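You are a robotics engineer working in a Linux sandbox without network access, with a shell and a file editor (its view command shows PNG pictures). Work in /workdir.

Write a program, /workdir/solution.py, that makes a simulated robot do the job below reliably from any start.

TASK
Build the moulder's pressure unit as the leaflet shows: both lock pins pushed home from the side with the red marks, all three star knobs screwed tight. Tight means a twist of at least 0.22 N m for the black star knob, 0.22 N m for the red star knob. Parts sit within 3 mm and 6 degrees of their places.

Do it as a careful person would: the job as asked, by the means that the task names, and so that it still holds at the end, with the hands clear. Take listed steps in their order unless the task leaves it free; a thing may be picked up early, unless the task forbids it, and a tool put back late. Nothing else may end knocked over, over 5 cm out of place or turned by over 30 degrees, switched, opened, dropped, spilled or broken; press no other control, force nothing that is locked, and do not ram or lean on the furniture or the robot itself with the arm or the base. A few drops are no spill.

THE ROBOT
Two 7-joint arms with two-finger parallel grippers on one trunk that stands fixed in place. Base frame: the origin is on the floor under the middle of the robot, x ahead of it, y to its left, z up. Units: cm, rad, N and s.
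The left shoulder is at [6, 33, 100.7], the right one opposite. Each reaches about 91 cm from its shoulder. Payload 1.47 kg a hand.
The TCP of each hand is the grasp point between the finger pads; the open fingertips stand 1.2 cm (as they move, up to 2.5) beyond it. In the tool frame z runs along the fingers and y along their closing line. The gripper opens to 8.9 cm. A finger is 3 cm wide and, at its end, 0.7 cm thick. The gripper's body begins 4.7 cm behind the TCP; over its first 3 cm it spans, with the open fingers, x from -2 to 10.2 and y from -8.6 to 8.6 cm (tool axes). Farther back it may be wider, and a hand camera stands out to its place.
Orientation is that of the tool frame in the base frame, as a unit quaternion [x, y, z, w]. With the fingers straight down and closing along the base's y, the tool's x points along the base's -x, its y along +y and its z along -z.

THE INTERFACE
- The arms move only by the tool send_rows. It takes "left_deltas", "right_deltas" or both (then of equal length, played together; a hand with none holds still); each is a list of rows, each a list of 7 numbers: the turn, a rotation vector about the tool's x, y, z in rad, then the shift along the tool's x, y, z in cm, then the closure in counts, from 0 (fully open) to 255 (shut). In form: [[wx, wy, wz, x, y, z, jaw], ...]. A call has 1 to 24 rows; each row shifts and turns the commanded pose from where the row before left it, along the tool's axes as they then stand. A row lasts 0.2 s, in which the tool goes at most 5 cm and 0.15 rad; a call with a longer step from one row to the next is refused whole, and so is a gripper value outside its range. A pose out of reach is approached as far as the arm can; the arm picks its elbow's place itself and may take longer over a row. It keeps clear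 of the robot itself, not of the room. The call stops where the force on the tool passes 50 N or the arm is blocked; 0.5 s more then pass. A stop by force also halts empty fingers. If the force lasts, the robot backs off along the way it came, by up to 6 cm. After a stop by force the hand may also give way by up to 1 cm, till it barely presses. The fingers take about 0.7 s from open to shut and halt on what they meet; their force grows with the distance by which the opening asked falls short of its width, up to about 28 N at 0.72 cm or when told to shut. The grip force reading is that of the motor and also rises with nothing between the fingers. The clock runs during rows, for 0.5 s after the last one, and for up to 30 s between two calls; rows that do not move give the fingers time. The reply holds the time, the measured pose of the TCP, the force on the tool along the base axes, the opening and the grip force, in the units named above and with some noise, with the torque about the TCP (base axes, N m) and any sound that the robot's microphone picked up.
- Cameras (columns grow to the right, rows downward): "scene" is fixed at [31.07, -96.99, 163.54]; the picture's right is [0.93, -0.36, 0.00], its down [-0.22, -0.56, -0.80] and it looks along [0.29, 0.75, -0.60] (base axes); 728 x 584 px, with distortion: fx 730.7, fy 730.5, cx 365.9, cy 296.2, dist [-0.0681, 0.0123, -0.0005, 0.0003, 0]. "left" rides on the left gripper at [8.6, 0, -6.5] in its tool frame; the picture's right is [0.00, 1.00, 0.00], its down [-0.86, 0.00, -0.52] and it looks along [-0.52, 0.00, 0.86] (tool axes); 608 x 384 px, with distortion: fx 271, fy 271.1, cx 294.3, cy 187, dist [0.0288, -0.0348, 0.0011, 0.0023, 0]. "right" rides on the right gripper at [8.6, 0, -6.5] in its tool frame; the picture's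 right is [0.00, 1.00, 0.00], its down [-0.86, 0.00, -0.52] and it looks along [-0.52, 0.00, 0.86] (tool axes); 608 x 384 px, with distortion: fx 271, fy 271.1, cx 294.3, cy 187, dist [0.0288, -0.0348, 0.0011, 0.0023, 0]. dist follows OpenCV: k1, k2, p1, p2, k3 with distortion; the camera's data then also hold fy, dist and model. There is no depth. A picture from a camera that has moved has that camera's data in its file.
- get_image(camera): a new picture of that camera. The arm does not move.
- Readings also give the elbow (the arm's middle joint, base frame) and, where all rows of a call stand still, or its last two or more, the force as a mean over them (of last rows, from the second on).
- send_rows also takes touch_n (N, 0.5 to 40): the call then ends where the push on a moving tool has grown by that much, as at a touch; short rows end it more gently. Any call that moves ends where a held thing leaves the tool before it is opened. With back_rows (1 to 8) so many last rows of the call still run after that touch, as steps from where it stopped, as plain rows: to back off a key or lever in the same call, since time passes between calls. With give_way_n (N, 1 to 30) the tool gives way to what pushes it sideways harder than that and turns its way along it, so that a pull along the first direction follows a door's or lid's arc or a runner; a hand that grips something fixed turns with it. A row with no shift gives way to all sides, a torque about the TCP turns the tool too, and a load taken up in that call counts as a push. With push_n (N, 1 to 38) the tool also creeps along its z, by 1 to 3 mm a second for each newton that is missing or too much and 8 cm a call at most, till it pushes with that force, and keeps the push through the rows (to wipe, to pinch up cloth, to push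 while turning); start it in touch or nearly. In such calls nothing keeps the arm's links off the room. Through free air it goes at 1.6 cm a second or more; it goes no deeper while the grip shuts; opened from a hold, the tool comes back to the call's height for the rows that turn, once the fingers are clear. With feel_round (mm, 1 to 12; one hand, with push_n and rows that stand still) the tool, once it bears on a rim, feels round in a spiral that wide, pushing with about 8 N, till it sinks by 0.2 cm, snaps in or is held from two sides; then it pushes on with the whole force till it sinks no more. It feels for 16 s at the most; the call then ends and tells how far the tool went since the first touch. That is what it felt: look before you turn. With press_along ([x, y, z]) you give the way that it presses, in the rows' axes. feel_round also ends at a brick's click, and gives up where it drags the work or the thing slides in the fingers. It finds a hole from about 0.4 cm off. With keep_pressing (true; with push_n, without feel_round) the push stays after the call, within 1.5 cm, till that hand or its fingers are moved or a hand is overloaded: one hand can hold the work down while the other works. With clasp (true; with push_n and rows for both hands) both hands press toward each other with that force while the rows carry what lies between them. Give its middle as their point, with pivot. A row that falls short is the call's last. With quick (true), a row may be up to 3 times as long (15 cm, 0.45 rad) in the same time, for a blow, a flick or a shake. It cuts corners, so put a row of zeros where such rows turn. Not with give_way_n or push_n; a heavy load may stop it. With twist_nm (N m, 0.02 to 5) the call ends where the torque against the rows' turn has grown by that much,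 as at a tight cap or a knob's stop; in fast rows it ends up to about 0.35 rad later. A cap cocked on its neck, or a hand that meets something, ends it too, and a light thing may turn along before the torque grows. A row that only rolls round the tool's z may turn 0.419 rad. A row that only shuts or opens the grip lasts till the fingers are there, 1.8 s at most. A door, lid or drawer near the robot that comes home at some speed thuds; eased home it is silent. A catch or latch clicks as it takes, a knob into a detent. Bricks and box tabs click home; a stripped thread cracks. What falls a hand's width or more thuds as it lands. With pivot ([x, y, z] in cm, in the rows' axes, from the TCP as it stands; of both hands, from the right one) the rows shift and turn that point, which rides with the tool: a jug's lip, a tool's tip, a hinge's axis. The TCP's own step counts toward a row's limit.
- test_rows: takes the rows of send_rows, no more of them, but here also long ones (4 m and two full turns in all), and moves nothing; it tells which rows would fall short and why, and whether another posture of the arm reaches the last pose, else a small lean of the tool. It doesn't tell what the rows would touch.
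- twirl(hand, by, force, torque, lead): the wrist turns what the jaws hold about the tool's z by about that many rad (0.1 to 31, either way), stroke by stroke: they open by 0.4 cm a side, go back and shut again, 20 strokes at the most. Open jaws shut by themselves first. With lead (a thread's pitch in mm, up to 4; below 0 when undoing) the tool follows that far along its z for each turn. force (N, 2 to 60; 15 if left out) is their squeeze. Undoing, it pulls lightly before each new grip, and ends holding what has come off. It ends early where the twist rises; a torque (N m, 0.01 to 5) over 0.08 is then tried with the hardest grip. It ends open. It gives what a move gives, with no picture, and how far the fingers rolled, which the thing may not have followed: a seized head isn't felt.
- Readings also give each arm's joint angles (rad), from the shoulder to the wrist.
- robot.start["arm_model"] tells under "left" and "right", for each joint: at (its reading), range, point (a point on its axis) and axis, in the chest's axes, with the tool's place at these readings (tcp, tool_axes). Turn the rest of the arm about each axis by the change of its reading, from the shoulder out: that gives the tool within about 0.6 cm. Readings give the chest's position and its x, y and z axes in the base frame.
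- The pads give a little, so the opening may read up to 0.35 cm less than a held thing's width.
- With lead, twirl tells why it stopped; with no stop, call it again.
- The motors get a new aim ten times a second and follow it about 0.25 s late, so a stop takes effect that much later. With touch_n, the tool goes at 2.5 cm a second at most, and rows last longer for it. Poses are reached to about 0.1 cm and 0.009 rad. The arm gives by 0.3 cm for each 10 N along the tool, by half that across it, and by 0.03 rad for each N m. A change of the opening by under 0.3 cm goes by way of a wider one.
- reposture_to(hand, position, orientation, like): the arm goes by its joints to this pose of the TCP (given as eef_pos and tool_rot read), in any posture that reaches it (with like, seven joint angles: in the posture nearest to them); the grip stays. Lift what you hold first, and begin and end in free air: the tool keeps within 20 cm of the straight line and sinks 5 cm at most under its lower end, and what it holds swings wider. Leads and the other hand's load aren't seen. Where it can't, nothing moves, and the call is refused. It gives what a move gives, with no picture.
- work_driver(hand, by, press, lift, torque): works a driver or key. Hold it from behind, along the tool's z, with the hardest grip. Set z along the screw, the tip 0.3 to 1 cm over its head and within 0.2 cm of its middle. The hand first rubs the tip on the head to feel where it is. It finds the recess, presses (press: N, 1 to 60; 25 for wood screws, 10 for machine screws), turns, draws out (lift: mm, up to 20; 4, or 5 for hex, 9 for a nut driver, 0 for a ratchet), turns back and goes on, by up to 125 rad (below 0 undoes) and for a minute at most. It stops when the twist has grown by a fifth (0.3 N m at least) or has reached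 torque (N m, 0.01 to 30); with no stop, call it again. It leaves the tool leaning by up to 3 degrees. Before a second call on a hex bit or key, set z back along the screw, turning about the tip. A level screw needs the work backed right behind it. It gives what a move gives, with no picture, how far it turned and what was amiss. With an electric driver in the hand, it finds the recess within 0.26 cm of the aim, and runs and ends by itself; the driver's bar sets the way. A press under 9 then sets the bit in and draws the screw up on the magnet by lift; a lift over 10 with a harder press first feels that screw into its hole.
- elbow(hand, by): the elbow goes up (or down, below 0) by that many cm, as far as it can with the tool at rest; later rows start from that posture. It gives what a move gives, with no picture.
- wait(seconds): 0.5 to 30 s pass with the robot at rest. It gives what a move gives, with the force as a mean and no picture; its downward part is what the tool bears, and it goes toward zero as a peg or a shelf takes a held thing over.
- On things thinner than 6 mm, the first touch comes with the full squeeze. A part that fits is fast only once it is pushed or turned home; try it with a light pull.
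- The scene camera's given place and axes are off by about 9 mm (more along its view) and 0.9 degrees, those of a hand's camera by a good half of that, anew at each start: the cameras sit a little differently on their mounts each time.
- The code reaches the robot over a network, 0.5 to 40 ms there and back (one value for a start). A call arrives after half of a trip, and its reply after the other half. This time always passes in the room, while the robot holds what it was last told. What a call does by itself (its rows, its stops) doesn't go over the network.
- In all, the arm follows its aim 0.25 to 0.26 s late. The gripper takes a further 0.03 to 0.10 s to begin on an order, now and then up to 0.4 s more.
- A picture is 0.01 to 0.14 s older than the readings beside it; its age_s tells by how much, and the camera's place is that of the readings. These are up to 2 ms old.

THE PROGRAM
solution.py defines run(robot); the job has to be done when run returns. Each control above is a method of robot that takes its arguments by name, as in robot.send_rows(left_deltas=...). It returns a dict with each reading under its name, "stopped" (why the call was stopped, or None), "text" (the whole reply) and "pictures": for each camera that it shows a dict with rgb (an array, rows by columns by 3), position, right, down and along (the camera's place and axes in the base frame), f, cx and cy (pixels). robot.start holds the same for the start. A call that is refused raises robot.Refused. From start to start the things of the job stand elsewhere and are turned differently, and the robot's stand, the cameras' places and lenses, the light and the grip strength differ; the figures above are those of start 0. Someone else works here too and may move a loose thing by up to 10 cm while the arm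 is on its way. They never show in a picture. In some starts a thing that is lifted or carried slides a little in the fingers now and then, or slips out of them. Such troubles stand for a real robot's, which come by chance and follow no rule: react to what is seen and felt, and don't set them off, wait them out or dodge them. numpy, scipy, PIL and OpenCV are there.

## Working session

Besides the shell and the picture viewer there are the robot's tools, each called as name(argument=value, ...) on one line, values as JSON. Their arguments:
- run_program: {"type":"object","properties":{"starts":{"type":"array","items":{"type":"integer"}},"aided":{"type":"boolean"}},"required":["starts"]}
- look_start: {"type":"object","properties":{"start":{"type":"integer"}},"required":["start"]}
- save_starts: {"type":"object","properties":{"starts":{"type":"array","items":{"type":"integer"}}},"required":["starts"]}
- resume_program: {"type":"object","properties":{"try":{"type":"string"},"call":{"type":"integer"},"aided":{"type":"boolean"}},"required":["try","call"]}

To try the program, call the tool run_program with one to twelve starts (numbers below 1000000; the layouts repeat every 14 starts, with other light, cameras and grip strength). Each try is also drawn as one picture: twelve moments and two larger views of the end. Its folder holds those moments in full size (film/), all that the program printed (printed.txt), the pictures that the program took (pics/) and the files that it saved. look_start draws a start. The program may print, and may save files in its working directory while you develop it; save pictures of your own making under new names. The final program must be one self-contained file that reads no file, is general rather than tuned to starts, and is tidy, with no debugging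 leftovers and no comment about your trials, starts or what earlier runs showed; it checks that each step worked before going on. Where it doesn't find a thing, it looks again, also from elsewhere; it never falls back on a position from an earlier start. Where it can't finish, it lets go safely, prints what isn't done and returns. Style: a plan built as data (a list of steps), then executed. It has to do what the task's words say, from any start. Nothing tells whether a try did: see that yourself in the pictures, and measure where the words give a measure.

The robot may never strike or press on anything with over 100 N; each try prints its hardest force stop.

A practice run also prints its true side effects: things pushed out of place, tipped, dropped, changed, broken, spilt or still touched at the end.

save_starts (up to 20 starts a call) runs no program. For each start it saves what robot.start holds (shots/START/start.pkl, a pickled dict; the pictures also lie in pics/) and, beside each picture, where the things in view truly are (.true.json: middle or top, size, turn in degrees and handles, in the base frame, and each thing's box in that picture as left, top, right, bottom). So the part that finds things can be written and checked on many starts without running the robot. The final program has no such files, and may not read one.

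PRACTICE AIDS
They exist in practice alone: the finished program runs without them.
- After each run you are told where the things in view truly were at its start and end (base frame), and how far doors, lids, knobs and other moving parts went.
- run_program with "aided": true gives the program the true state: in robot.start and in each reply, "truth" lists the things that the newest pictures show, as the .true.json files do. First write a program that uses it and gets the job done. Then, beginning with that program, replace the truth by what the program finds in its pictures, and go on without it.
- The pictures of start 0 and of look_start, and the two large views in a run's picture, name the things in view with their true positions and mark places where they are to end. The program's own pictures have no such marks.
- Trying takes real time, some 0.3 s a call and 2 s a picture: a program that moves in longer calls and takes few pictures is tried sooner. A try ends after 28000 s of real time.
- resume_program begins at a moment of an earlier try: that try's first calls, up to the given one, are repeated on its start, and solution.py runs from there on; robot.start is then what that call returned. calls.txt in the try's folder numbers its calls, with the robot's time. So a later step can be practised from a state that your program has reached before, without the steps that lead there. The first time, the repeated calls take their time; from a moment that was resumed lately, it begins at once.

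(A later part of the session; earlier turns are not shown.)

```bash
cd /workdir && cat src/h_job.py && cat tmp/devwrap.py && cat build.py
```

```text
# ---------------------------------------------------------------- the work

SURVEY_Y = {"left": (42, 14), "right": (-30, -6)}
SNUG, TIGHT = 0.12, 0.32
KNOB_OPEN, KNOB_LIGHT = 5.4, 3.95
TRIES = 5


class Job:
    def __init__(self, robot):
        link = Link(robot)
        self.arms = [Arm(link, side) for side in ("left", "right")]
        self.scene = Scene()
        self.planner = Planner(self.scene)
        self.seated, self.last_seen = {}, {}

    # Getting about

    def go(self, arm, target):
        distance, angle = gap(arm.aim, target)
        if distance > 2.5 or angle > 15:
            top, over, joints = self.planner.route(arm, target)
            if gap(arm.aim, top)[0] > 0.1:
                arm.move(top, pace=1.5)
            arm.swing(over, joints)
        if max(gap(arm.aim, target)) > 0.02 and arm.creep(target, pace=1.0):
            raise Trouble(f"the {arm.side} hand met something on its way")

    def park(self, arm):
        if gap(arm.aim, arm.rest)[0] > 3:
            self.go(arm, arm.rest)

    def travel(self, arm, target):
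        for other in self.arms:
            if other is not arm:
                self.park(other)
        self.go(arm, target)

    # Looking

    def view_from(self, arm, tool):
        self.travel(arm, tool)
        return arm.look()

    def survey(self, arm):
        """Views of the arm's half of the table."""
        outer, inner = SURVEY_Y[arm.side]
        arm.set_opening(FULL_OPENING)
        for x, y, tilt in ((57, outer, 35), (57, inner, 35), (68, inner, 45), (68, outer, 45)):
            lean = leaning((0, 0, 0), 0, tilt)
            yield self.view_from(arm, moved(lean, (x, y, 107) - (lean @ CAMERA)[:3, 3]))

    def views_of(self, arm, point, count):
        """Views of a point from different sides."""
        for tool in self.planner.viewpoints(arm, point)[:count]:
            yield self.view_from(arm, tool)

    def take_stock(self):
        """Find the bed, how the cameras sit, the board and the parts."""
        scene, overview, close, pad = self.scene, [], [], None
        scene.bodies.clear()
        for arm in self.arms:
            arm.camera.local = CAMERA
            overview += self.survey(arm)
            pad = pad or scene.find_pad(overview)
            close += self.views_of(arm, pad.local[:3, 3] + BED_TOP * Z, 4)
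        scene.bodies.append(scene.calibrate(overview + close, pad))
        scene.find_board(overview)
        scene.add_parts(overview)

    def lose(self, part):
        self.scene.bodies.remove(part)
        self.seated = {seat: other for seat, other in self.seated.items() if other is not part}
        self.last_seen[part.kind] = part.pose_in()[:3, 3]

    def look_for(self, kind, expected):
        """Find a missing part: round where it was last seen, then all over the table."""
        spot = np.r_[self.last_seen.get(kind, self.scene.one(BED).local[:3, 3])[:2], BOARD_TOP + 1]
        arms = sorted(self.arms, key=lambda arm: np.linalg.norm(arm.shoulder - spot))
        arms[0].set_opening(FULL_OPENING)
        views, found, rating = [], None, 0
        for more in (self.views_of(arms[0], spot, 3), *map(self.survey, arms)):
            views += more
            found, rating = self.scene.search(kind, views, expected=expected)
            if rating > SURE:
                break
        if rating < LIKELY:
            raise Trouble(f"a {kind.name} is nowhere to be seen")
        self.scene.bodies.append(found)

    def refind(self, part, view):
        """Fit a lying part to a close view; it may have been moved."""
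        self.lose(part)
        area = part.local[:2, 3:] + np.array([-14, 14])
        found, rating = self.scene.search(part.kind, [view], area, [part.local])
        if rating < LIKELY:
            raise Trouble(f"the {part.kind.name} is not where it was")
        part.local = found.local
        self.scene.bodies.append(part)

    def sight_unit(self, arm):
        view = arm.look()
        if self.scene.track_unit(view) < 0.3:
            raise Trouble("the unit is not where it was")
        return view

    def inspect(self, arm, part, expected):
        """Make sure from pictures that a part on the unit has the expected pose."""
        host = part.parent
        for tool in (None, *self.planner.viewpoints(arm, (host.pose_in() @ expected)[:3, 3])[:2]):
            if tool is not None:
                self.travel(arm, tool)
            part.local = expected
            view = self.sight_unit(arm)
            part.local = expected
            support = self.scene.track_placed(view, part)
            distance, angle = part.kind.misfit(part.local, expected)
            if support > 0.4 and distance < 0.28 and angle < 5:
                part.local = frame(expected[:3, 3], expected[:3, 2], part.local[:3, 1]) if part.kind.round else expected
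                self.scene.track_unit(view)
                return
        raise Trouble(f"the {part.kind.name} does not sit right")

    # Handling

    def pick(self, carry):
        """Take a part up; returns False if it turns out to lie otherwise than planned."""
        arm, part, kind, planned = carry.arm, carry.part, carry.part.kind, carry.part.local
        arm.set_opening(carry.grips.width + carry.grips.gap)
        self.refind(part, self.view_from(arm, backed(planned @ carry.grip, STAND_OFF)))
        distance, angle = kind.misfit(part.local, planned)
        if distance > 0.6 or angle > 8:
            return False
        target = kind.nearest_like(part.local, planned) @ carry.grip
        arm.creep(backed(target, 3), pace=1.0) or arm.creep(backed(target, 2), target)
        if gap(arm.tool, target)[0] > 0.35:
            raise Trouble(f"the fingers met something by the {kind.name}")
        arm.set_opening(0)
        if abs(arm.opening - carry.grips.width) > 0.4:
            raise Trouble(f"the fingers missed the {kind.name}")
        part.parent, part.local = arm, inverse(target) @ part.local
        arm.held, arm.held_width = part, arm.opening
        arm.move(moved(arm.aim, 2 * Z), pace=0.5)
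        return True

    def check_hold(self, arm):
        if abs(arm.opening - arm.held_width) > 0.5:
            raise Trouble(f"the {arm.held.kind.name} slipped from the fingers")

    def line_up(self, arm, seat, goal):
        """Hold the part before its seat, and correct the goal from pictures till they agree with it."""
        part = arm.held
        for _ in range(5):
            self.travel(arm, moved(goal, -(seat.depth - seat.short + 1.2) * self.scene.locate(seat)[1]))
            self.check_hold(arm)
            self.scene.track_held(arm.look() if seat.host is BOARD else self.sight_unit(arm), part)
            home, way = self.scene.locate(seat)
            home = part.kind.nearest_like(moved(home, -seat.short * way), goal @ part.local)
            distance, angle = gap(goal @ part.local, home)
            goal = home @ inverse(part.local)
            if distance < 0.3 and angle < 2:
                return goal
            if distance > 1 or angle > 6:
                goal = self.planner.goal(arm, seat)
            if goal is None:
                break
        raise Trouble(f"the {part.kind.name} cannot be lined up as it is held")

    def press_in(self, arm, seat, goal):
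        """Bring the part in by touch; returns whether it went in, and draws it back if not."""
        way, depth = self.scene.locate(seat)[1], seat.depth - seat.short
        beyond = moved(goal, (0.0 if seat.short else 0.4) * way)

        def left():
            return (goal - arm.tool)[:3, 3] @ way

        if not arm.creep(moved(goal, -(depth + 0.4) * way), touch=4):
            arm.creep(moved(goal, -(depth + 0.15) * way), beyond, pace=0.25, touch=4)
        if seat.host is BOARD:
            return True
        if left() > max(depth - 0.4, 0.3):
            arm.press(way, 8, feel_round=3)
        if 0.3 < left() < depth - 0.4:
            arm.creep(moved(arm.tool, (left() + 0.2) * way), pace=0.2, touch=12)
        self.check_hold(arm)
        if left() < 0.3:
            return True
        arm.move(moved(arm.tool, (left() - depth - 1.2) * way), pace=0.5)
        return False

    def release(self, arm):
        part, arm.held = arm.held, None
        part.attach(None)
        arm.set_opening(arm.held_width + RELEASE_GAP)
        arm.move(backed(arm.aim, 1.5), backed(arm.aim, STAND_OFF), pace=1.5)
        return part

    def deliver(self, arm, seat, goal):
        """Put the part in the hand into a seat and let go."""
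        for offset in (0, 0.12, -0.12):
            goal = self.line_up(arm, seat, goal)
            aside = np.cross(self.scene.locate(seat)[1], unit((arm.tool[:3, 1]))) * offset
            if self.press_in(arm, seat, moved(goal, aside)):
                return self.release(arm)
        raise Trouble(f"the {arm.held.kind.name} does not go in")

    def set_aside(self, arm):
        """Lay what the hand holds on a free spot."""
        kind = arm.held.kind
        for rest, spot in itertools.product(kind.rests, self.planner.free_spots(arm.held, [arm])):
            for yaw in range(0, rest[2], 30):
                stop = Seat(kind, BOARD, shift(*spot) @ turn(Z, yaw) @ kind.lying(rest), 0)
                goal = self.planner.goal(arm, stop)
                if goal is not None:
                    return self.deliver(arm, stop, goal)
        raise Trouble(f"there is no place for the {kind.name}")

    def fetch(self, seat):
        """Get a part for the seat into a hand; returns the arm and its goal."""
        kind = seat.kind
        for arm in self.arms:
            if arm.held:
                goal = self.planner.goal(arm, seat) if arm.held.kind is kind else None
                if goal is not None:
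                    return arm, goal
                self.set_aside(arm)
        for _ in range(8):
            if not self.scene.loose(kind) or kind in self.last_seen and sum(body.kind is kind for body in self.scene.bodies) < kind.count:
                self.look_for(kind, [self.scene.locate(seat)[0]])
            leg = self.planner.next_leg(self.arms, self.scene.loose(kind), seat)
            if leg is None:
                break
            stop, carry = leg
            if self.pick(carry):
                if stop is seat:
                    return carry.arm, carry.goal
                self.deliver(carry.arm, stop, carry.goal)
        raise Trouble(f"there is no way to bring the {kind.name} to its place")

    # The steps

    def fit_part(self, seat):
        if seat in self.seated:
            return
        arm, goal = self.fetch(seat)
        part = self.seated[seat] = self.deliver(arm, seat, goal)
        part.attach(self.scene.one(seat.host))
        expected = part.kind.nearest_like(seat.home, part.local)
        if seat.kind is PIN:
            part.local = moved(expected, (part.local - expected)[:3, 3] @ seat.way * seat.way)
            return
        try:
            self.inspect(arm, part, expected)
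        except Trouble:
            self.lose(part)
            raise

    def lock(self, seat):
        """Put a pin in, and push it home with shut fingers."""
        self.fit_part(seat)
        pin = self.seated[seat]
        push = self.planner.push(self.arms, pin, seat)
        if push is None:
            raise Trouble("the pin's head is out of reach")
        arm, back = push.arm, (seat.home - pin.local)[:3, 3] @ seat.way + 1.0
        arm.set_opening(0)
        self.travel(arm, backed(moved(push.goal, -back * self.scene.locate(seat)[1]), STAND_OFF))
        self.sight_unit(arm)
        home, way = self.scene.locate(seat)
        goal = home @ push.grip
        if arm.creep(moved(goal, -back * way), pace=1.0):
            raise Trouble("the fingers met something by the pin")
        arm.creep(moved(goal, -0.5 * way), touch=8) or arm.creep(moved(goal, 0.5 * way), pace=0.15, touch=8)
        clear = moved(arm.tool, -way)
        arm.move(clear, backed(clear, STAND_OFF), pace=1.5)
        self.inspect(arm, pin, seat.home)

    def run_down(self, arm, start):
        """Turn a knob with light strokes till it is snug."""
        sunk, advance = 0.0, PITCH * STROKE / (2 * np.pi)
        for _ in range(12):
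            arm.set_opening(KNOB_LIGHT)
            snug = arm.roll(STROKE, 0.4, advance, twist_nm=SNUG)
            sunk = min(sunk + advance, KNOB_THREAD)
            arm.set_opening(KNOB_OPEN)
            arm.roll_back(moved(start, -sunk * Z))
            if snug:
                return

    def tighten(self, arm):
        """Turn a knob in small steps with a hard grip till it resists enough; returns whether it did."""
        free = arm.twist()
        arm.set_opening(0)
        twist = 0.0
        for _ in range(40):
            arm.roll(0.05 if twist > 0.15 else 0.1, 0.03)
            twist = arm.twist() - free
            if twist > TIGHT:
                break
        arm.set_opening(KNOB_OPEN)
        return twist > TIGHT

    def fasten(self, seat):
        """Put a knob on its stud and screw it tight."""
        self.fit_part(seat)
        knob = self.seated[seat]
        arm, start = self.planner.over_knob(self.arms, apply(knob.pose_in(), 2 * Z))
        arm.set_opening(KNOB_OPEN)
        self.travel(arm, backed(start, STAND_OFF))
        before = knob.pose_in()
        self.sight_unit(arm)
        start = moved(start, (knob.pose_in() - before)[:3, 3])
        if arm.creep(backed(start, 2.5), pace=1.0) or arm.creep(backed(start, 2.0), start):
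            raise Trouble("the fingers met something by the knob")
        self.run_down(arm, start)
        tight = self.tighten(arm)
        arm.move(backed(arm.aim, STAND_OFF), pace=1.5)
        self.inspect(arm, knob, moved(seat.home, -KNOB_THREAD * Z))
        if not tight:
            raise Trouble(f"the {knob.kind.name} is not tight")

    def recover(self):
        """After trouble: note what has left the fingers, and draw empty hands back."""
        for arm in self.arms:
            arm.aim = arm.tool
            if arm.held and abs(arm.opening - arm.held_width) > 0.5:
                self.lose(arm.held)
                arm.held = None
            if not arm.held and self.planner.room(arm.tool, arm.opening, extra=2.0) < 1:
                arm.set_opening(min(arm.opening + RELEASE_GAP, FULL_OPENING))
                arm.follow(backed(arm.aim, STAND_OFF), pace=1.0)

    def attempt(self, step):
        for _ in range(TRIES):
            try:
                step.action(self, *step.arguments)
                return True
            except Trouble as trouble:
                print(f"{step.name}: {trouble}")
                self.recover()
        return False

    def withdraw(self):
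        for arm in self.arms:
            try:
                if arm.held:
                    self.set_aside(arm)
                self.park(arm)
            except Trouble as trouble:
                print(f"The {arm.side} hand is not clear: {trouble}")


# ---------------------------------------------------------------- the plan


@dataclass
class Step:
    name: str
    action: object
    arguments: tuple = ()


def steps(name, action, seats):
    return [Step(name if len(seats) == 1 else f"{name} {number + 1}", action, (seat,)) for number, seat in enumerate(seats)]


ENDS = (SOCKET_X, -SOCKET_X)
STUD_ABOVE_BAR = UPRIGHT_TOP - SHOULDER
PIN_SEATS = [Seat(PIN, BED, shift(x, -SOCKET_FACE - PIN_HEAD, PIN_HEIGHT) @ turn(X, -90), PIN_LENGTH - PIN_HEAD, 1.7, Y) for x in ENDS]
PLAN = [
    Step("look over the table", Job.take_stock),
    *steps("stand upright", Job.fit_part, [Seat(UPRIGHT, BED, shift(x, 0, BED_TOP), SOCKET_TOP - BED_TOP) for x in ENDS]),
    *steps("push in lock pin", Job.lock, PIN_SEATS),
    *steps("put on side guide", Job.fit_part, [Seat(GUIDE, BED, shift(x, 0, BED_TOP), DOWEL_TOP - BED_TOP) for x in (DOWEL_X, -DOWEL_X)]),
    *steps("lay in the pressure plate", Job.fit_part, [Seat(PLATE, BED, shift(z=PLATE_HEIGHT), 0.6)]),
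    *steps("put on the gap sleeve", Job.fit_part, [Seat(SLEEVE, PLATE, shift(z=BOSS_TOP), PLATE_TOP - BOSS_TOP)]),
    *steps("put on the bridge bar", Job.fit_part, [Seat(BAR, BED, shift(z=BED_TOP + SHOULDER), STUD_ABOVE_BAR)]),
    *steps("put on washer", Job.fit_part, [Seat(WASHER, BAR, shift(x, 0, BAR_THICKNESS), STUD_ABOVE_BAR - BAR_THICKNESS, 0.5) for x in ENDS]),
    *steps("screw on black star knob", Job.fasten, [Seat(BLACK_KNOB, BAR, shift(x, 0, STUD_ABOVE_BAR - KNOB_LEAD_IN), KNOB_LEAD_IN) for x in ENDS]),
    *steps("screw on the red star knob", Job.fasten, [Seat(RED_KNOB, BAR, shift(z=BAR_THICKNESS + KNOB_THREAD), KNOB_LEAD_IN)]),
    *steps("press home lock pin", Job.lock, PIN_SEATS),
]


def run(robot):
    job = Job(robot)
    for number, step in enumerate(PLAN):
        if not job.attempt(step):
            print("Not done:", "; ".join(later.name for later in PLAN[number:]))
            break
    else:
        print("The pressure unit is built.")
    job.withdraw()
# dev-only logging: wraps the job's methods, saves pictures and states
import pickle,time,traceback
np.set_printoptions(precision=2,suppress=True,linewidth=200)
DEV=dict(pics=[],truth=[],calls=0,t0=time.time(),states={})
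NAMES={'moulder bed':BED,'side guide':GUIDE,'bridge upright':UPRIGHT,'lock pin':PIN,'nylon washer':WASHER,'pressure plate':PLATE,'gap sleeve':SLEEVE,'bridge bar':BAR,'black star knob':BLACK_KNOB,'red star knob':RED_KNOB,'blue parts board':BOARD}
KINDS={k.name:k for k in NAMES.values()}
LOG=open('log.txt','w')
def log(*a):
    j=DEV.get('job'); t=j.arms[0].link.readings['time_s'] if j else 0
    print(f"[{DEV['calls']} {t:.0f}s]",*a,file=LOG,flush=True)
_print=print
def print(*a,**k):
    _print(*a,**k)
    if 'file' not in k: log('!!',*a)
def err(body):
    ts=[t for t in DEV['truth'] if NAMES.get(t['name']) is body.kind]
    if not ts: return ''
    T=body.pose_in(); c=apply(T,body.kind.shape.middle); t=min(ts,key=lambda t:np.linalg.norm(t['centre']-c))
    yaw='' if body.kind.round else ' y%.1f'%((yaw_of(T)-t['yaw']+90)%180-90)
    return f"err{c-t['centre']} t{angle_between(T[:3,2],Z):.0f}/{t['tilt']}{yaw}"
def snapshot(j):
    B=j.scene.bodies
    par=lambda b:None if b.parent is None else b.parent.side if isinstance(b.parent,Arm) else B.index(b.parent) if b.parent in B else None
    seats=[s.arguments[0] if s.arguments else None for s in PLAN]
    return dict(board=j.scene.board and j.scene.board.local,bodies=[(b.kind.name,b.local,par(b)) for b in B],seated={seats.index(s):B.index(b) for s,b in j.seated.items() if b in B},
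        arms={a.side:(a.camera.local,list(a.board_colours),a.jaw,a.held_width,a.aim) for a in j.arms},calls=DEV['calls'])
def restore(j,st):
    A={a.side:a for a in j.arms}; j.scene.board=None if st['board'] is None else Body(BOARD,st['board']); B=j.scene.bodies=[Body(KINDS[n],T) for n,T,_ in st['bodies']]
    for a in j.arms: a.held=None
    for b,(_,_,p) in zip(B,st['bodies']):
        b.parent=None if p is None else A[p] if isinstance(p,str) else B[p]
        if isinstance(p,str): A[p].held=b
    j.seated={PLAN[i].arguments[0]:B[k] for i,k in st['seated'].items()}
    for s,(c,bc,jaw,w,aim) in st['arms'].items(): a=A[s]; a.camera.local,a.board_colours,a.jaw,a.held_width,a.aim=c,list(bc),jaw,w,aim
def wrap(cls,name,after=None,before=None):
    f=getattr(cls,name)
    def g(self,*a,**k):
        pre=before(self,*a,**k) if before else None
        r=f(self,*a,**k)
        if after: after(self,r,pre,*a,**k)
        return r
    setattr(cls,name,g)
def on_call(self,r,pre,control,**k):
    DEV['calls']+=1
    if control=='get_image':
        DEV['truth']=r.get('truth') or []; s=k['camera']; p=dict(r['pictures'][s]); p['rgb']=cv2.imencode('.png',p['rgb'])[1]
        p.update(cam=s,truth=DEV['truth'],readings={k:v for k,v in self.readings.items() if k.startswith(('left','right'))},state=snapshot(DEV['job']))
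        with open('pics.pkl','ab') as f: pickle.dump(p,f)
        DEV['pics'].append(1)
    elif r['stopped'] and 'as was asked' not in r['stopped']: log('   stop:',r['stopped'][:150])
wrap(Link,'call',on_call)
pic=lambda:f"#{len(DEV['pics'])-1}"
def lean(T,arm): return "(%.0f,%.0f h%.0f)"%(*np.degrees(np.arcsin(T[2,:2].clip(-1,1))),(yaw_of(T@turn(Z,90))+90-arm.bearing(T[:3,3])+180)%360-180)
wrap(Scene,'search',lambda s,r,p,kind,*a,**k:log(f"  search {kind.name} {pic()} {r[1]:.2f}",r[0] and (r[0].local[:3,3],err(r[0]))) if len(a[0])!=8 or r[1]<0.5 else 0)
wrap(Scene,'track_unit',lambda s,r,p,v,*a,**k:log(f"  unit {pic()} {r:.2f} moved",step_of(inverse(p)@s.one(BED).local)[2:]*[57.3,1,1,1],err(s.one(BED))) if DEV.get('lastunit') is not v and not DEV.update(lastunit=v) else 0,lambda s,*a,**k:s.one(BED).local)
def moved_by(part,p):
    d=step_of(part.kind.nearest_like(part.local,p)@inverse(p)); c=apply(part.local,part.kind.shape.middle)-apply(p,part.kind.shape.middle); return f"d{c} r{np.degrees(d[:3]).round(1)}"
wrap(Scene,'track_held',lambda s,r,p,v,part:log(f"  held {pic()} {r:.2f}",moved_by(part,p),err(part),'open',v.arm.opening),lambda s,v,part:part.local)
wrap(Scene,'track_placed',lambda s,r,p,v,part:log(f"  placed {pic()} {r:.2f}",moved_by(part,p),err(part)),lambda s,v,part:part.local)
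wrap(Job,'pick',lambda j,r,p,c:log('  picked' if r else '  replan',c.arm.opening),lambda j,c:log(f" pick {c.part.kind.name} {c.arm.side} {c.cost:.1f} at {c.part.local[:3,3]}",lean(c.part.local@c.grip,c.arm),lean(c.goal,c.arm)))
wrap(Job,'press_in',lambda j,r,p,arm,seat,goal:log('  press_in',r,'off',(arm.tool-goal)[:3,3],'F',arm.reading('contact_force'),'M',arm.reading('moment')))
wrap(Arm,'press',lambda a,r,p,*x,**k:log('   felt: moved',(a.tool-p)[:3,3]),lambda a,*x,**k:a.tool)
wrap(Arm,'creep',lambda a,r,p,*t,**k:log('   touch',k.get('touch',6),'short',(a.tool-t[-1])[:3,3],'F',a.reading('contact_force')) if r else 0)
wrap(Arm,'twist',lambda a,r,p:DEV.setdefault('tw',[]).append(r))
wrap(Job,'tighten',lambda j,r,p,arm:log('  tighten',r,np.array(DEV.pop('tw'))))
wrap(Job,'run_down',lambda j,r,p,arm,start:log('  run_down',arm.side,lean(start,arm),'calls',DEV['calls']-p),lambda *a:DEV['calls'])
wrap(Job,'__init__',lambda j,r,p,robot:DEV.update(job=j))
def on_step(j,step):
    n=PLAN.index(step); log(f"== {n} {step.name} real {time.time()-DEV['t0']:.0f}"); DEV['states'][n]=snapshot(j); pickle.dump(DEV['states'],open('states.pkl','wb'))
wrap(Job,'attempt',None,on_step)
def dev_run(robot,resume=None,last=99):
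    if 'arm_model' not in robot.start: robot.start['arm_model']=pickle.load(open('/workdir/shots/0/start.pkl','rb'))['arm_model']
    job=Job(robot); first=0
    if resume:
        st=pickle.load(open(f'/workdir/runs/{resume[0]}/states.pkl','rb'))[resume[1]]; restore(job,st); first=resume[1]; DEV['calls']=st['calls']
    try:
        for step in PLAN[first:last+1]:
            if not job.attempt(step): print('Not done',step.name); break
        job.withdraw(); log('end real %.0f'%(time.time()-DEV['t0']))
    except Exception: print(traceback.format_exc())
"""python build.py            -> final solution.py
python build.py dev [args]  -> solution.py with logging"""
import glob,sys
s=''.join(open(f).read() for f in sorted(glob.glob('/workdir/src/*.py')))
if len(sys.argv)>1:
    s+='\n\n'+open('/workdir/tmp/devwrap.py').read()+f"\ndef run(robot): dev_run(robot,{sys.argv[2] if len(sys.argv)>2 else ''})\n"
compile(s,'solution.py','exec'); open('/workdir/solution.py','w').write(s); print(len(s.splitlines()),'lines')
```

run_program(starts=[1,0,2,5], aided=true)

```text
start 1: the program ran to its end; ended at 215 s after 141 calls; force stops 0; side effects: none; picture: runs/015_start1/film.png
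truly, at the start (base frame, cm): moulder bed middle [65.4, 4.5, 77.0], turned -90.0 degrees; side guide middle [76.9, 24.7, 76.1], turned 10.0 degrees; bridge upright middle [59.5, -14.5, 80.2], turned -90.0 degrees; lock pin middle [60.9, -27.0, 76.3], turned -90.0 degrees; nylon washer middle [80.5, -15.5, 75.9], turned -90.0 degrees; side guide middle [63.3, 51.4, 75.1], turned -119.0 degrees; bridge upright middle [59.5, -21.0, 80.2], turned -90.0 degrees; lock pin middle [60.9, -32.0, 76.3], turned -90.0 degrees; nylon washer middle [80.5, -22.0, 75.9], turned -90.0 degrees; pressure plate middle [63.5, 26.0, 79.2], turned -90.0 degrees; gap sleeve middle [83.4, -28.9, 76.1], turned -44.0 degrees; bridge bar middle [81.5, 4.5, 76.5], turned -90.0 degrees; black star knob middle [59.5, -40.3, 75.3], turned 138.0 degrees; black star knob middle [75.1, -28.9, 76.3], turned 120.0 degrees; red star knob middle [74.0, -15.7, 76.3], turned 90.0 degrees; blue parts board middle [69.5, 4.5, 75.2], turned -90.0 degrees
truly, at the end (base frame, cm): moulder bed middle [65.3, 4.5, 77.0], turned -90.0 degrees; side guide middle [76.9, 24.7, 76.1], turned 10.0 degrees; bridge upright middle [65.4, -5.5, 81.5], turned -90.0 degrees; lock pin middle [65.2, -19.5, 75.5], turned 178.0 degrees; nylon washer middle [80.4, -15.5, 75.9], turned -90.0 degrees; side guide middle [63.3, 51.4, 75.1], turned -119.0 degrees; bridge upright middle [65.5, 14.5, 81.5], turned -90.0 degrees; lock pin middle [60.8, -32.0, 76.3], turned -89.0 degrees; nylon washer middle [80.4, -22.0, 75.9], turned -90.0 degrees; pressure plate middle [63.5, 26.0, 79.2], turned -90.0 degrees; gap sleeve middle [83.3, -28.9, 76.1], turned -44.0 degrees; bridge bar middle [81.4, 4.5, 76.5], turned -90.0 degrees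; black star knob middle [59.5, -40.3, 75.3], turned 138.0 degrees; black star knob middle [75.0, -28.9, 76.3], turned 120.0 degrees; red star knob middle [73.9, -15.7, 76.3], turned 89.0 degrees
push in lock pin 1: the unit is not where it was
push in lock pin 1: the unit is not where it was
push in lock pin 1: the unit is not where it was
push in lock pin 1: the unit is not where it was
push in lock pin 1: the unit is not where it was
Not done push in lock pin 1

start 0: the program ran to its end; ended at 341 s after 202 calls; force stops 0; side effects: none; picture: runs/015_start0/film.png
truly, at the start (base frame, cm): moulder bed middle [66.0, 7.4, 77.0], turned 83.0 degrees; side guide middle [76.3, 39.7, 76.1], turned -119.0 degrees; bridge upright middle [59.5, -9.5, 80.2], turned -90.0 degrees; lock pin middle [60.9, -22.0, 76.3], turned -90.0 degrees; nylon washer middle [80.5, -10.5, 75.9], turned -90.0 degrees; side guide middle [62.2, 49.3, 76.1], turned 162.0 degrees; bridge upright middle [59.5, -16.0, 80.2], turned -90.0 degrees; lock pin middle [60.9, -27.0, 76.3], turned -90.0 degrees; nylon washer middle [80.5, -17.0, 75.9], turned -90.0 degrees; pressure plate middle [60.8, 29.7, 79.2], turned 174.0 degrees; gap sleeve middle [54.9, -19.1, 76.1], turned -53.0 degrees; bridge bar middle [81.5, 9.5, 76.5], turned -90.0 degrees; black star knob middle [74.7, -14.8, 76.3], turned 132.0 degrees; black star knob middle [75.1, -36.8, 75.3], turned -119.0 degrees; red star knob middle [91.2, -28.1, 75.3], turned -123.0 degrees
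truly, at the end (base frame, cm): moulder bed middle [66.0, 7.4, 77.0], turned 83.0 degrees; side guide middle [66.5, 13.3, 77.4], turned -97.0 degrees; bridge upright middle [64.8, -2.5, 81.5], turned -97.0 degrees; lock pin middle [67.4, 17.2, 77.6], turned 83.0 degrees; nylon washer middle [80.5, -10.5, 75.9], turned -90.0 degrees; side guide middle [65.3, 1.4, 77.4], turned 83.0 degrees; bridge upright middle [67.0, 17.3, 81.5], turned -97.0 degrees; lock pin middle [65.1, -2.6, 77.6], turned 83.0 degrees; nylon washer middle [80.5, -17.0, 75.9], turned -90.0 degrees; pressure plate middle [60.8, 29.7, 79.2], turned 174.0 degrees; gap sleeve middle [54.9, -19.1, 76.1], turned -53.0 degrees; bridge bar middle [81.5, 9.5, 76.5], turned -90.0 degrees; black star knob middle [74.7, -14.8, 76.3], turned 133.0 degrees; black star knob middle [75.1, -36.8, 75.3], turned -119.0 degrees; red star knob middle [91.2, -28.1, 75.3], turned -123.0 degrees

start 2: the program ran to its end; ended at 341 s after 210 calls; force stops 0; side effects: none; picture: runs/015_start2/film.png
truly, at the start (base frame, cm): moulder bed middle [65.3, 6.5, 77.0], turned -65.0 degrees; side guide middle [61.3, 31.5, 76.1], turned 72.0 degrees; bridge upright middle [59.5, -14.5, 80.2], turned -90.0 degrees; lock pin middle [60.9, -27.0, 76.3], turned -90.0 degrees; nylon washer middle [80.5, -15.5, 75.9], turned -90.0 degrees; side guide middle [76.8, 35.1, 76.1], turned 171.0 degrees; bridge upright middle [59.5, -21.0, 80.2], turned -90.0 degrees; lock pin middle [60.9, -32.0, 76.3], turned -90.0 degrees; nylon washer middle [80.5, -22.0, 75.9], turned -90.0 degrees; pressure plate middle [59.9, 48.0, 78.9], turned 47.0 degrees; gap sleeve middle [54.0, -37.7, 75.1], turned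 175.0 degrees; bridge bar middle [81.5, 4.5, 76.5], turned -90.0 degrees; black star knob middle [71.6, -36.9, 75.7], turned -58.0 degrees; black star knob middle [69.5, -43.6, 75.3], turned -154.0 degrees; red star knob middle [74.2, -27.0, 76.3], turned 149.0 degrees; blue parts board middle [69.5, 4.5, 75.2], turned -90.0 degrees
truly, at the end (base frame, cm): moulder bed middle [65.1, 6.4, 77.0], turned -65.0 degrees; side guide middle [67.7, 1.1, 77.4], turned 115.0 degrees; bridge upright middle [69.4, -2.6, 81.5], turned -66.0 degrees; lock pin middle [69.0, -2.7, 77.6], turned -65.0 degrees; nylon washer middle [80.2, -15.6, 75.9], turned -90.0 degrees; side guide middle [62.7, 11.9, 77.4], turned 115.0 degrees; bridge upright middle [61.0, 15.6, 81.5], turned -65.0 degrees; lock pin middle [60.7, 15.4, 77.6], turned -65.0 degrees; nylon washer middle [80.1, -22.1, 75.9], turned -90.0 degrees; pressure plate middle [59.9, 48.0, 78.9], turned 47.0 degrees; gap sleeve middle [54.0, -37.7, 75.1], turned 175.0 degrees; bridge bar middle [81.3, 4.4, 76.5], turned -90.0 degrees; black star knob middle [71.6, -37.0, 75.7], turned -57.0 degrees; black star knob middle [69.5, -43.6, 75.3], turned -154.0 degrees; red star knob middle [73.8, -27.0, 76.3], turned 149.0 degrees

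start 5: the program ran to its end; ended at 353 s after 210 calls; force stops 0; side effects: none; picture: runs/015_start5/film.png
truly, at the start (base frame, cm): moulder bed middle [65.5, 13.7, 77.0], turned 7.0 degrees; side guide middle [63.5, 59.4, 75.1], turned -47.0 degrees; bridge upright middle [59.5, -9.5, 80.2], turned -90.0 degrees; lock pin middle [60.9, -22.0, 76.3], turned -90.0 degrees; nylon washer middle [80.5, -10.5, 75.9], turned -90.0 degrees; side guide middle [78.2, 35.7, 76.1], turned 166.0 degrees; bridge upright middle [59.5, -16.0, 80.2], turned -90.0 degrees; lock pin middle [60.9, -27.0, 76.3], turned -90.0 degrees; nylon washer middle [80.5, -17.0, 75.9], turned -90.0 degrees; pressure plate middle [60.4, 36.8, 79.2], turned -175.0 degrees; gap sleeve middle [75.8, -14.9, 76.1], turned 38.0 degrees; bridge bar middle [81.5, 9.5, 76.5], turned -90.0 degrees; black star knob middle [73.6, -24.0, 76.3], turned -81.0 degrees; black star knob middle [57.2, -34.4, 75.3], turned -8.0 degrees; red star knob middle [64.0, -34.9, 75.3], turned -82.0 degrees; blue parts board middle [69.5, 9.5, 75.2], turned -90.0 degrees
truly, at the end (base frame, cm): moulder bed middle [65.3, 13.8, 77.0], turned 7.0 degrees; side guide middle [71.2, 14.6, 77.4], turned -173.0 degrees; bridge upright middle [55.4, 12.7, 81.5], turned 7.0 degrees; lock pin middle [75.2, 14.7, 77.6], turned 7.0 degrees; side guide middle [59.4, 13.2, 77.4], turned 7.0 degrees; bridge upright middle [75.3, 15.1, 81.5], turned 7.0 degrees; lock pin middle [55.4, 12.3, 77.6], turned 7.0 degrees; pressure plate middle [60.3, 36.8, 79.2], turned -175.0 degrees; bridge bar middle [81.3, 9.5, 76.5], turned -90.0 degrees; black star knob middle [57.2, -34.4, 75.3], turned -8.0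 degrees; red star knob middle [64.0, -34.9, 75.3], turned -82.0 degrees
```

```bash
cd /workdir && cat runs/015_start1/log.txt; echo; cat runs/015_start0/log.txt
```

```text
[0 0s] == 0 look over the table real 0
[52 70s] == 1 stand upright 1 real 116
[52 70s]  pick upright left 0.0 at [ 59.5  -14.5   74.97] (20,1 h-48) (20,0 h-57)
[58 92s]   search upright #16 0.77 (array([ 59.44, -14.61,  74.99]), 'err[-0.02 -0.01  0.04] t1/0 y-0.1')
[62 98s]   picked 2.6
[67 104s]   unit #17 0.93 moved [ 0.06 -0.03 -0.05  0.02] err[ 0.11  0.05 -0.01] t0/0 y0.1
[67 104s]   held #17 0.81 d[-0.38  0.05 -0.09] r[ 0.1 -1.   0. ] err[-0.05  0.26 -0.06] t1/1 y0.3 open 2.6
[70 106s]   unit #18 0.93 moved [-0.06 -0.03  0.02  0.  ] err[ 0.14  0.08 -0.  ] t0/0 y-0.0
[70 106s]   held #18 0.85 d[-0.06 -0.    0.05] r[ 0.1 -0.2  0.1] err[-0.08  0.28 -0.13] t1/0 y-0.2 open 2.6
[72 109s]    touch 4 short [0.06 0.02 2.94] F [-0.4  1.   0.5]
[73 120s]    stop: stopped in row 3 (left hand): it sank and bears again, or is held from two sides; the commanded pose is now the measured one
[73 120s]    felt: moved [-0.11  0.26 -2.71]
[73 120s]   press_in True off [-0.05  0.28 -0.17] F [0.1 0.  1.2] M [ 0.   -0.03 -0.01]
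[77 124s]   unit #19 0.85 moved [ 0.08  0.04 -0.02  0.03] err[0.12 0.04 0.02] t0/0 y0.1
[77 124s]   placed #19 0.70 d[ 0.02 -0.06 -0.  ] r[-0.3  0.4 -0. ] err[-0.03  0.02  0.07] t0/0 y0.0
[77 124s] == 2 stand upright 2 real 203
[77 124s]  pick upright right 0.2 at [ 59.52 -20.98  74.99] (20,0 h-13) (20,0 h-39)
[84 133s]   search upright #20 0.89 (array([ 59.47, -21.01,  74.92]), 'err[ 0.04 -0.01 -0.03] t1/0 y-0.4')
[88 140s]   picked 1.79
[93 148s]   unit #21 0.93 moved [ 0.04  0.07  0.07 -0.06] err[ 0.2  -0.03 -0.02] t0/0 y0.1
[93 148s]   held #21 0.77 d[-0.07 -0.   -0.03] r[ 0.  -0.7  0. ] err[ 0.05 -0.02 -0.12] t1/1 y-0.0 open 1.79
[95 150s]    touch 4 short [0.03 0.17 2.98] F [-0.9  0.8 -0.2]
[96 158s]    stop: stopped in row 3 (right hand): it sank and bears again, or is held from two sides; the commanded pose is now the measured one
[96 158s]    felt: moved [-0.23 -0.25 -2.62]
[96 158s]   press_in True off [-0.2  -0.08 -0.04] F [-0.5 -0.3  0.9] M [-0.05  0.01 -0.01]
[100 162s]   unit #22 0.88 moved [ 0.02 -0.02 -0.02 -0.02] err[ 0.17 -0.01 -0.04] t0/0 y0.1
[100 162s]   placed #22 0.72 d[-0.01 -0.01 -0.02] r[ 0.3 -0.2 -0.2] err[ 0.05 -0.   -0.01] t0/0 y-0.1
[100 162s] == 3 push in lock pin 1 real 269
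[100 162s]  pick lock pin right 0.4 at [ 58.28 -26.94  76.32] (10,-0 h-6) (10,0 h-26)
[106 172s]   search lock pin #23 0.89 (array([ 58.33, -27.01,  76.28]), 'err[ 0.08 -0.02 -0.03] t90/90')
[110 179s]   picked 1.38
[115 188s]   unit #24 0.88 moved [-0.17 -0.01 -0.04 -0.04] err[ 0.23  0.   -0.08] t0/0 y-0.1
[115 188s]   held #24 0.81 d[ 0.05 -0.01  0.28] r[ 0.   3.3 -0.1] err[ 0.01 -0.04 -0.04] t87/90 open 1.38
[118 191s]   unit #25 0.00 moved [0. 0. 0. 0.] err[ 0.23  0.   -0.08] t0/0 y-0.1
[118 191s] !! push in lock pin 1: the unit is not where it was
[121 192s]   unit #26 0.00 moved [0. 0. 0. 0.] err[ 0.23  0.   -0.08] t0/0 y-0.1
[121 192s] !! push in lock pin 1: the unit is not where it was
[124 194s]   unit #27 0.00 moved [0. 0. 0. 0.] err[ 0.23  0.   -0.08] t0/0 y-0.1
[124 194s] !! push in lock pin 1: the unit is not where it was
[127 196s]   unit #28 0.00 moved [0. 0. 0. 0.] err[ 0.23  0.   -0.08] t0/0 y-0.1
[127 196s] !! push in lock pin 1: the unit is not where it was
[130 198s]   unit #29 0.00 moved [0. 0. 0. 0.] err[ 0.23  0.   -0.08] t0/0 y-0.1
[130 198s] !! push in lock pin 1: the unit is not where it was
[130 198s] !! Not done push in lock pin 1
[135 206s]   held #30 0.65 d[0.   0.01 0.  ] r[-0.   0.2  0.1] err[-0.02 -0.01 -0.01] t96/81 open 1.38
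[137 208s]    touch 4 short [0.02 0.   0.29] F [-0.9 -0.3  1.6]
[137 208s]   press_in True off [ 0.02  0.   -0.11] F [-0.9 -0.3  1.6] M [-0.02 -0.02 -0.01]
[141 215s] end real 360

[0 0s] == 0 look over the table real 0
[51 67s] == 1 stand upright 1 real 107
[51 67s]  pick upright left 0.0 at [ 59.48 -15.95  74.98] (20,-0 h44) (20,0 h8)
[57 89s]   search upright #16 0.88 (array([ 59.51, -16.  ,  74.99]), 'err[-0.03  0.    0.04] t0/0 y-0.7')
[61 95s]   picked 1.79
[66 103s]   unit #17 0.90 moved [ 0.   -0.02  0.    0.01] err[-0.08 -0.01  0.  ] t0/0 y0.3
[66 103s]   held #17 0.76 d[-0.1  -0.01 -0.03] r[ 0.3 -0.1  0.1] err[-0.07  0.02  0.06] t1/1 y0.2 open 1.79
[68 106s]    touch 4 short [0.04 0.08 2.96] F [-0.3  1.3 -0.4]
[69 109s]    stop: stopped in row 3 (left hand): it sank and bears again, or is held from two sides; the commanded pose is now the measured one
[69 109s]    felt: moved [-0.08 -0.02 -2.53]
[69 109s]   press_in True off [-0.04  0.06  0.03] F [-1.  -0.7  0.1] M [-0.01 -0.01  0.01]
[73 113s]   unit #18 0.85 moved [ 0.   -0.01  0.03 -0.02] err[-0.1  -0.02 -0.02] t0/0 y0.3
[73 113s]   placed #18 0.70 d[0.04 0.04 0.01] r[-0.1 -0.5 -0.1] err[-0.08 -0.05  0.04] t0/0 y-0.8
[73 113s] == 2 stand upright 2 real 166
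[73 113s]  pick upright right 0.0 at [59.48 -9.49 74.96] (20,0 h-24) (20,0 h-34)
[80 124s]   search upright #19 0.92 (array([59.46, -9.49, 74.94]), 'err[-0.07 -0.   -0.01] t0/0 y-0.1')
[84 130s]   picked 1.79
[89 135s]   unit #20 0.90 moved [-0.03  0.05  0.01 -0.  ] err[-0.11  0.03 -0.02] t0/0 y0.3
[89 135s]   held #20 0.87 d[-0.04  0.03  0.02] r[-0.5 -1.   0.1] err[-0.05  0.01 -0.07] t1/1 y0.0 open 1.79
[91 140s]    touch 4 short [-0.04 -0.06  0.4 ] F [-0.2  0.4  0.5]
[91 140s]   press_in True off [-0.04 -0.06  0.  ] F [-0.2  0.4  0.5] M [-0.02  0.05  0.01]
[95 144s]   unit #21 0.85 moved [-0.02 -0.01  0.    0.02] err[-0.11  0.02 -0.  ] t0/0 y0.2
[95 144s]   placed #21 0.73 d[-0.01  0.04 -0.  ] r[-0.4 -0.3  0.1] err[-0.13 -0.01  0.04] t0/0 y0.3
[95 144s] == 3 push in lock pin 1 real 214
[95 144s]  pick lock pin left 2.5 at [ 58.24 -21.97  76.37] (0,-15 h-134) (0,-0 h7)
[102 156s]   search lock pin #22 0.79 (array([ 58.2 , -22.04,  76.31]), 'err[-0.05 -0.03  0.02] t90/90')
[106 162s]   picked 1.39
[111 177s]   unit #23 0.78 moved [-0.06 -0.03 -0.19  0.  ] err[ 0.06 -0.04 -0.  ] t0/0 y0.2
[111 177s]   held #23 0.68 d[-0.35 -0.02  0.31] r[ 0. -0.  0.] err[-0.3   0.01 -0.34] t90/90 open 1.39
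[114 179s]   unit #24 0.89 moved [-0.12  0.01 -0.13  0.03] err[ 0.19 -0.04  0.02] t0/0 y0.1
[114 179s]   held #24 0.67 d[-0.04  0.    0.01] r[-0.  -0.3  0.1] err[-0.34  0.12 -0.33] t90/90 open 1.39
[116 184s]   press_in True off [-0.07 -0.02 -0.17] F [-0.1  0.6 -2.2] M [ 0.01 -0.14  0.02]
[122 190s]   unit #25 0.78 moved [ 0.04 -0.01  0.2  -0.03] err[-0.01 -0.03 -0.  ] t0/0 y0.1
[125 196s]    touch 8 short [ 0.42 -0.04  0.15] F [ 0.2  0.3 -0.6]
[128 199s]   unit #26 0.82 moved [0.11 0.01 0.07 0.  ] err[-0.07 -0.01 -0.  ] t0/0 y0.3
[128 199s]   placed #26 0.94 d[-0.04 -0.   -0.  ] r[-0.   0.  -0.2] err[0.02 0.04 0.05] t90/90
[128 199s] == 4 push in lock pin 2 real 301
[128 199s]  pick lock pin right 2.5 at [ 58.22 -26.99  76.35] (10,0 h174) (10,-0 h-32)
[134 211s]   search lock pin #27 0.85 (array([ 58.3 , -26.93,  76.34]), 'err[0.05 0.06 0.03] t90/90')
[138 217s]   picked 1.39
[143 229s]   unit #28 0.91 moved [-0.2   0.08  0.02  0.01] err[-0.08  0.07  0.01] t0/0 y0.1
[143 229s]   held #28 0.74 d[0.01 0.   0.04] r[-0.1  0.   0.3] err[-0.01 -0.06 -0.02] t90/90 open 1.39
[145 233s]   press_in True off [ 0.12  0.   -0.04] F [ 1.2 -1.1 -0.7] M [ 0.01 -0.02  0.01]
[152 241s]   unit #29 0.83 moved [ 0.28 -0.05  0.01 -0.03] err[-0.1   0.02 -0.02] t0/0 y0.3
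[155 248s]    touch 8 short [ 0.49 -0.25  0.12] F [ 0.2 -0.8  0.4]
[158 251s]   unit #30 0.85 moved [-0.09  0.02  0.    0.02] err[-0.1   0.03  0.  ] t0/0 y0.2
[158 251s]   placed #30 0.85 d[-0.05 -0.   -0.01] r[ 0.  -0.  -0.2] err[-0.05  0.02  0.04] t90/90
[158 251s] == 5 put on side guide 1 real 388
[158 251s]  pick side guide left 0.7 at [76.37 39.68 75.02] (20,-0 h-37) (20,0 h12)
[164 261s]   search side guide #31 1.03 (array([76.35, 39.67, 75.02]), 'err[ 0.04 -0.03  0.01] t0/0 y-0.5')
[168 267s]   picked 1.61
[173 278s]   unit #32 0.82 moved [ 0.02 -0.05 -0.03 -0.02] err[-0.06 -0.03 -0.02] t0/0 y0.3
[173 278s]   held #32 0.69 d[-0.15 -0.    0.09] r[-0.2 -0.6  0.3] err[ 0.07  0.08 -0.07] t1/1 y-0.2 open 1.61
[175 280s]    touch 4 short [-0.   -0.09  1.94] F [-0.4  1.  -0.1]
[176 298s]    felt: moved [-0.08  0.2  -1.54]
[176 298s]   press_in True off [-0.08  0.11 -0.  ] F [ 1.  -0.5  5.5] M [0.05 0.23 0.01]
[180 302s]   unit #33 0.78 moved [-0.11 -0.01  0.01 -0.02] err[-0.07 -0.03 -0.03] t0/0 y0.1
[180 302s]   placed #33 0.76 d[0.03 0.04 0.09] r[-0.3  0.  -0.2] err[0.1  0.   0.04] t0/0 y-0.1
[180 302s] == 6 put on side guide 2 real 484
[180 302s]  pick side guide left 0.7 at [62.25 49.27 75.09] (19,0 h59) (20,0 h22)
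[186 311s]   search side guide #34 0.95 (array([62.12, 49.3 , 75.05]), 'err[-0.03  0.    0.04] t3/0 y0.1')
[190 317s]   picked 1.66
[195 330s]   unit #35 0.84 moved [ 0.03  0.02 -0.01  0.  ] err[-0.06 -0.02 -0.03] t0/0 y0.2
[195 330s]   held #35 0.67 d[-0.03  0.02  0.22] r[-0.2  0.9  0.3] err[0.01 0.06 0.01] t1/3 y0.6 open 1.66
[197 335s]    touch 4 short [0.02 0.03 0.48] F [-0.9 -0.3  0. ]
[197 335s]   press_in True off [0.02 0.03 0.08] F [-0.9 -0.3  0. ] M [ 0.   -0.07  0.03]
[201 339s]   unit #36 0.79 moved [0.12 0.02 0.01 0.  ] err[-0.06  0.01 -0.03] t0/0 y0.3
[201 339s]   placed #36 0.80 d[-0.06 -0.04  0.  ] r[ 0.1 -0.2 -0.7] err[-0.03  0.04 -0.04] t0/0 y-0.4
[202 341s] end real 539
```

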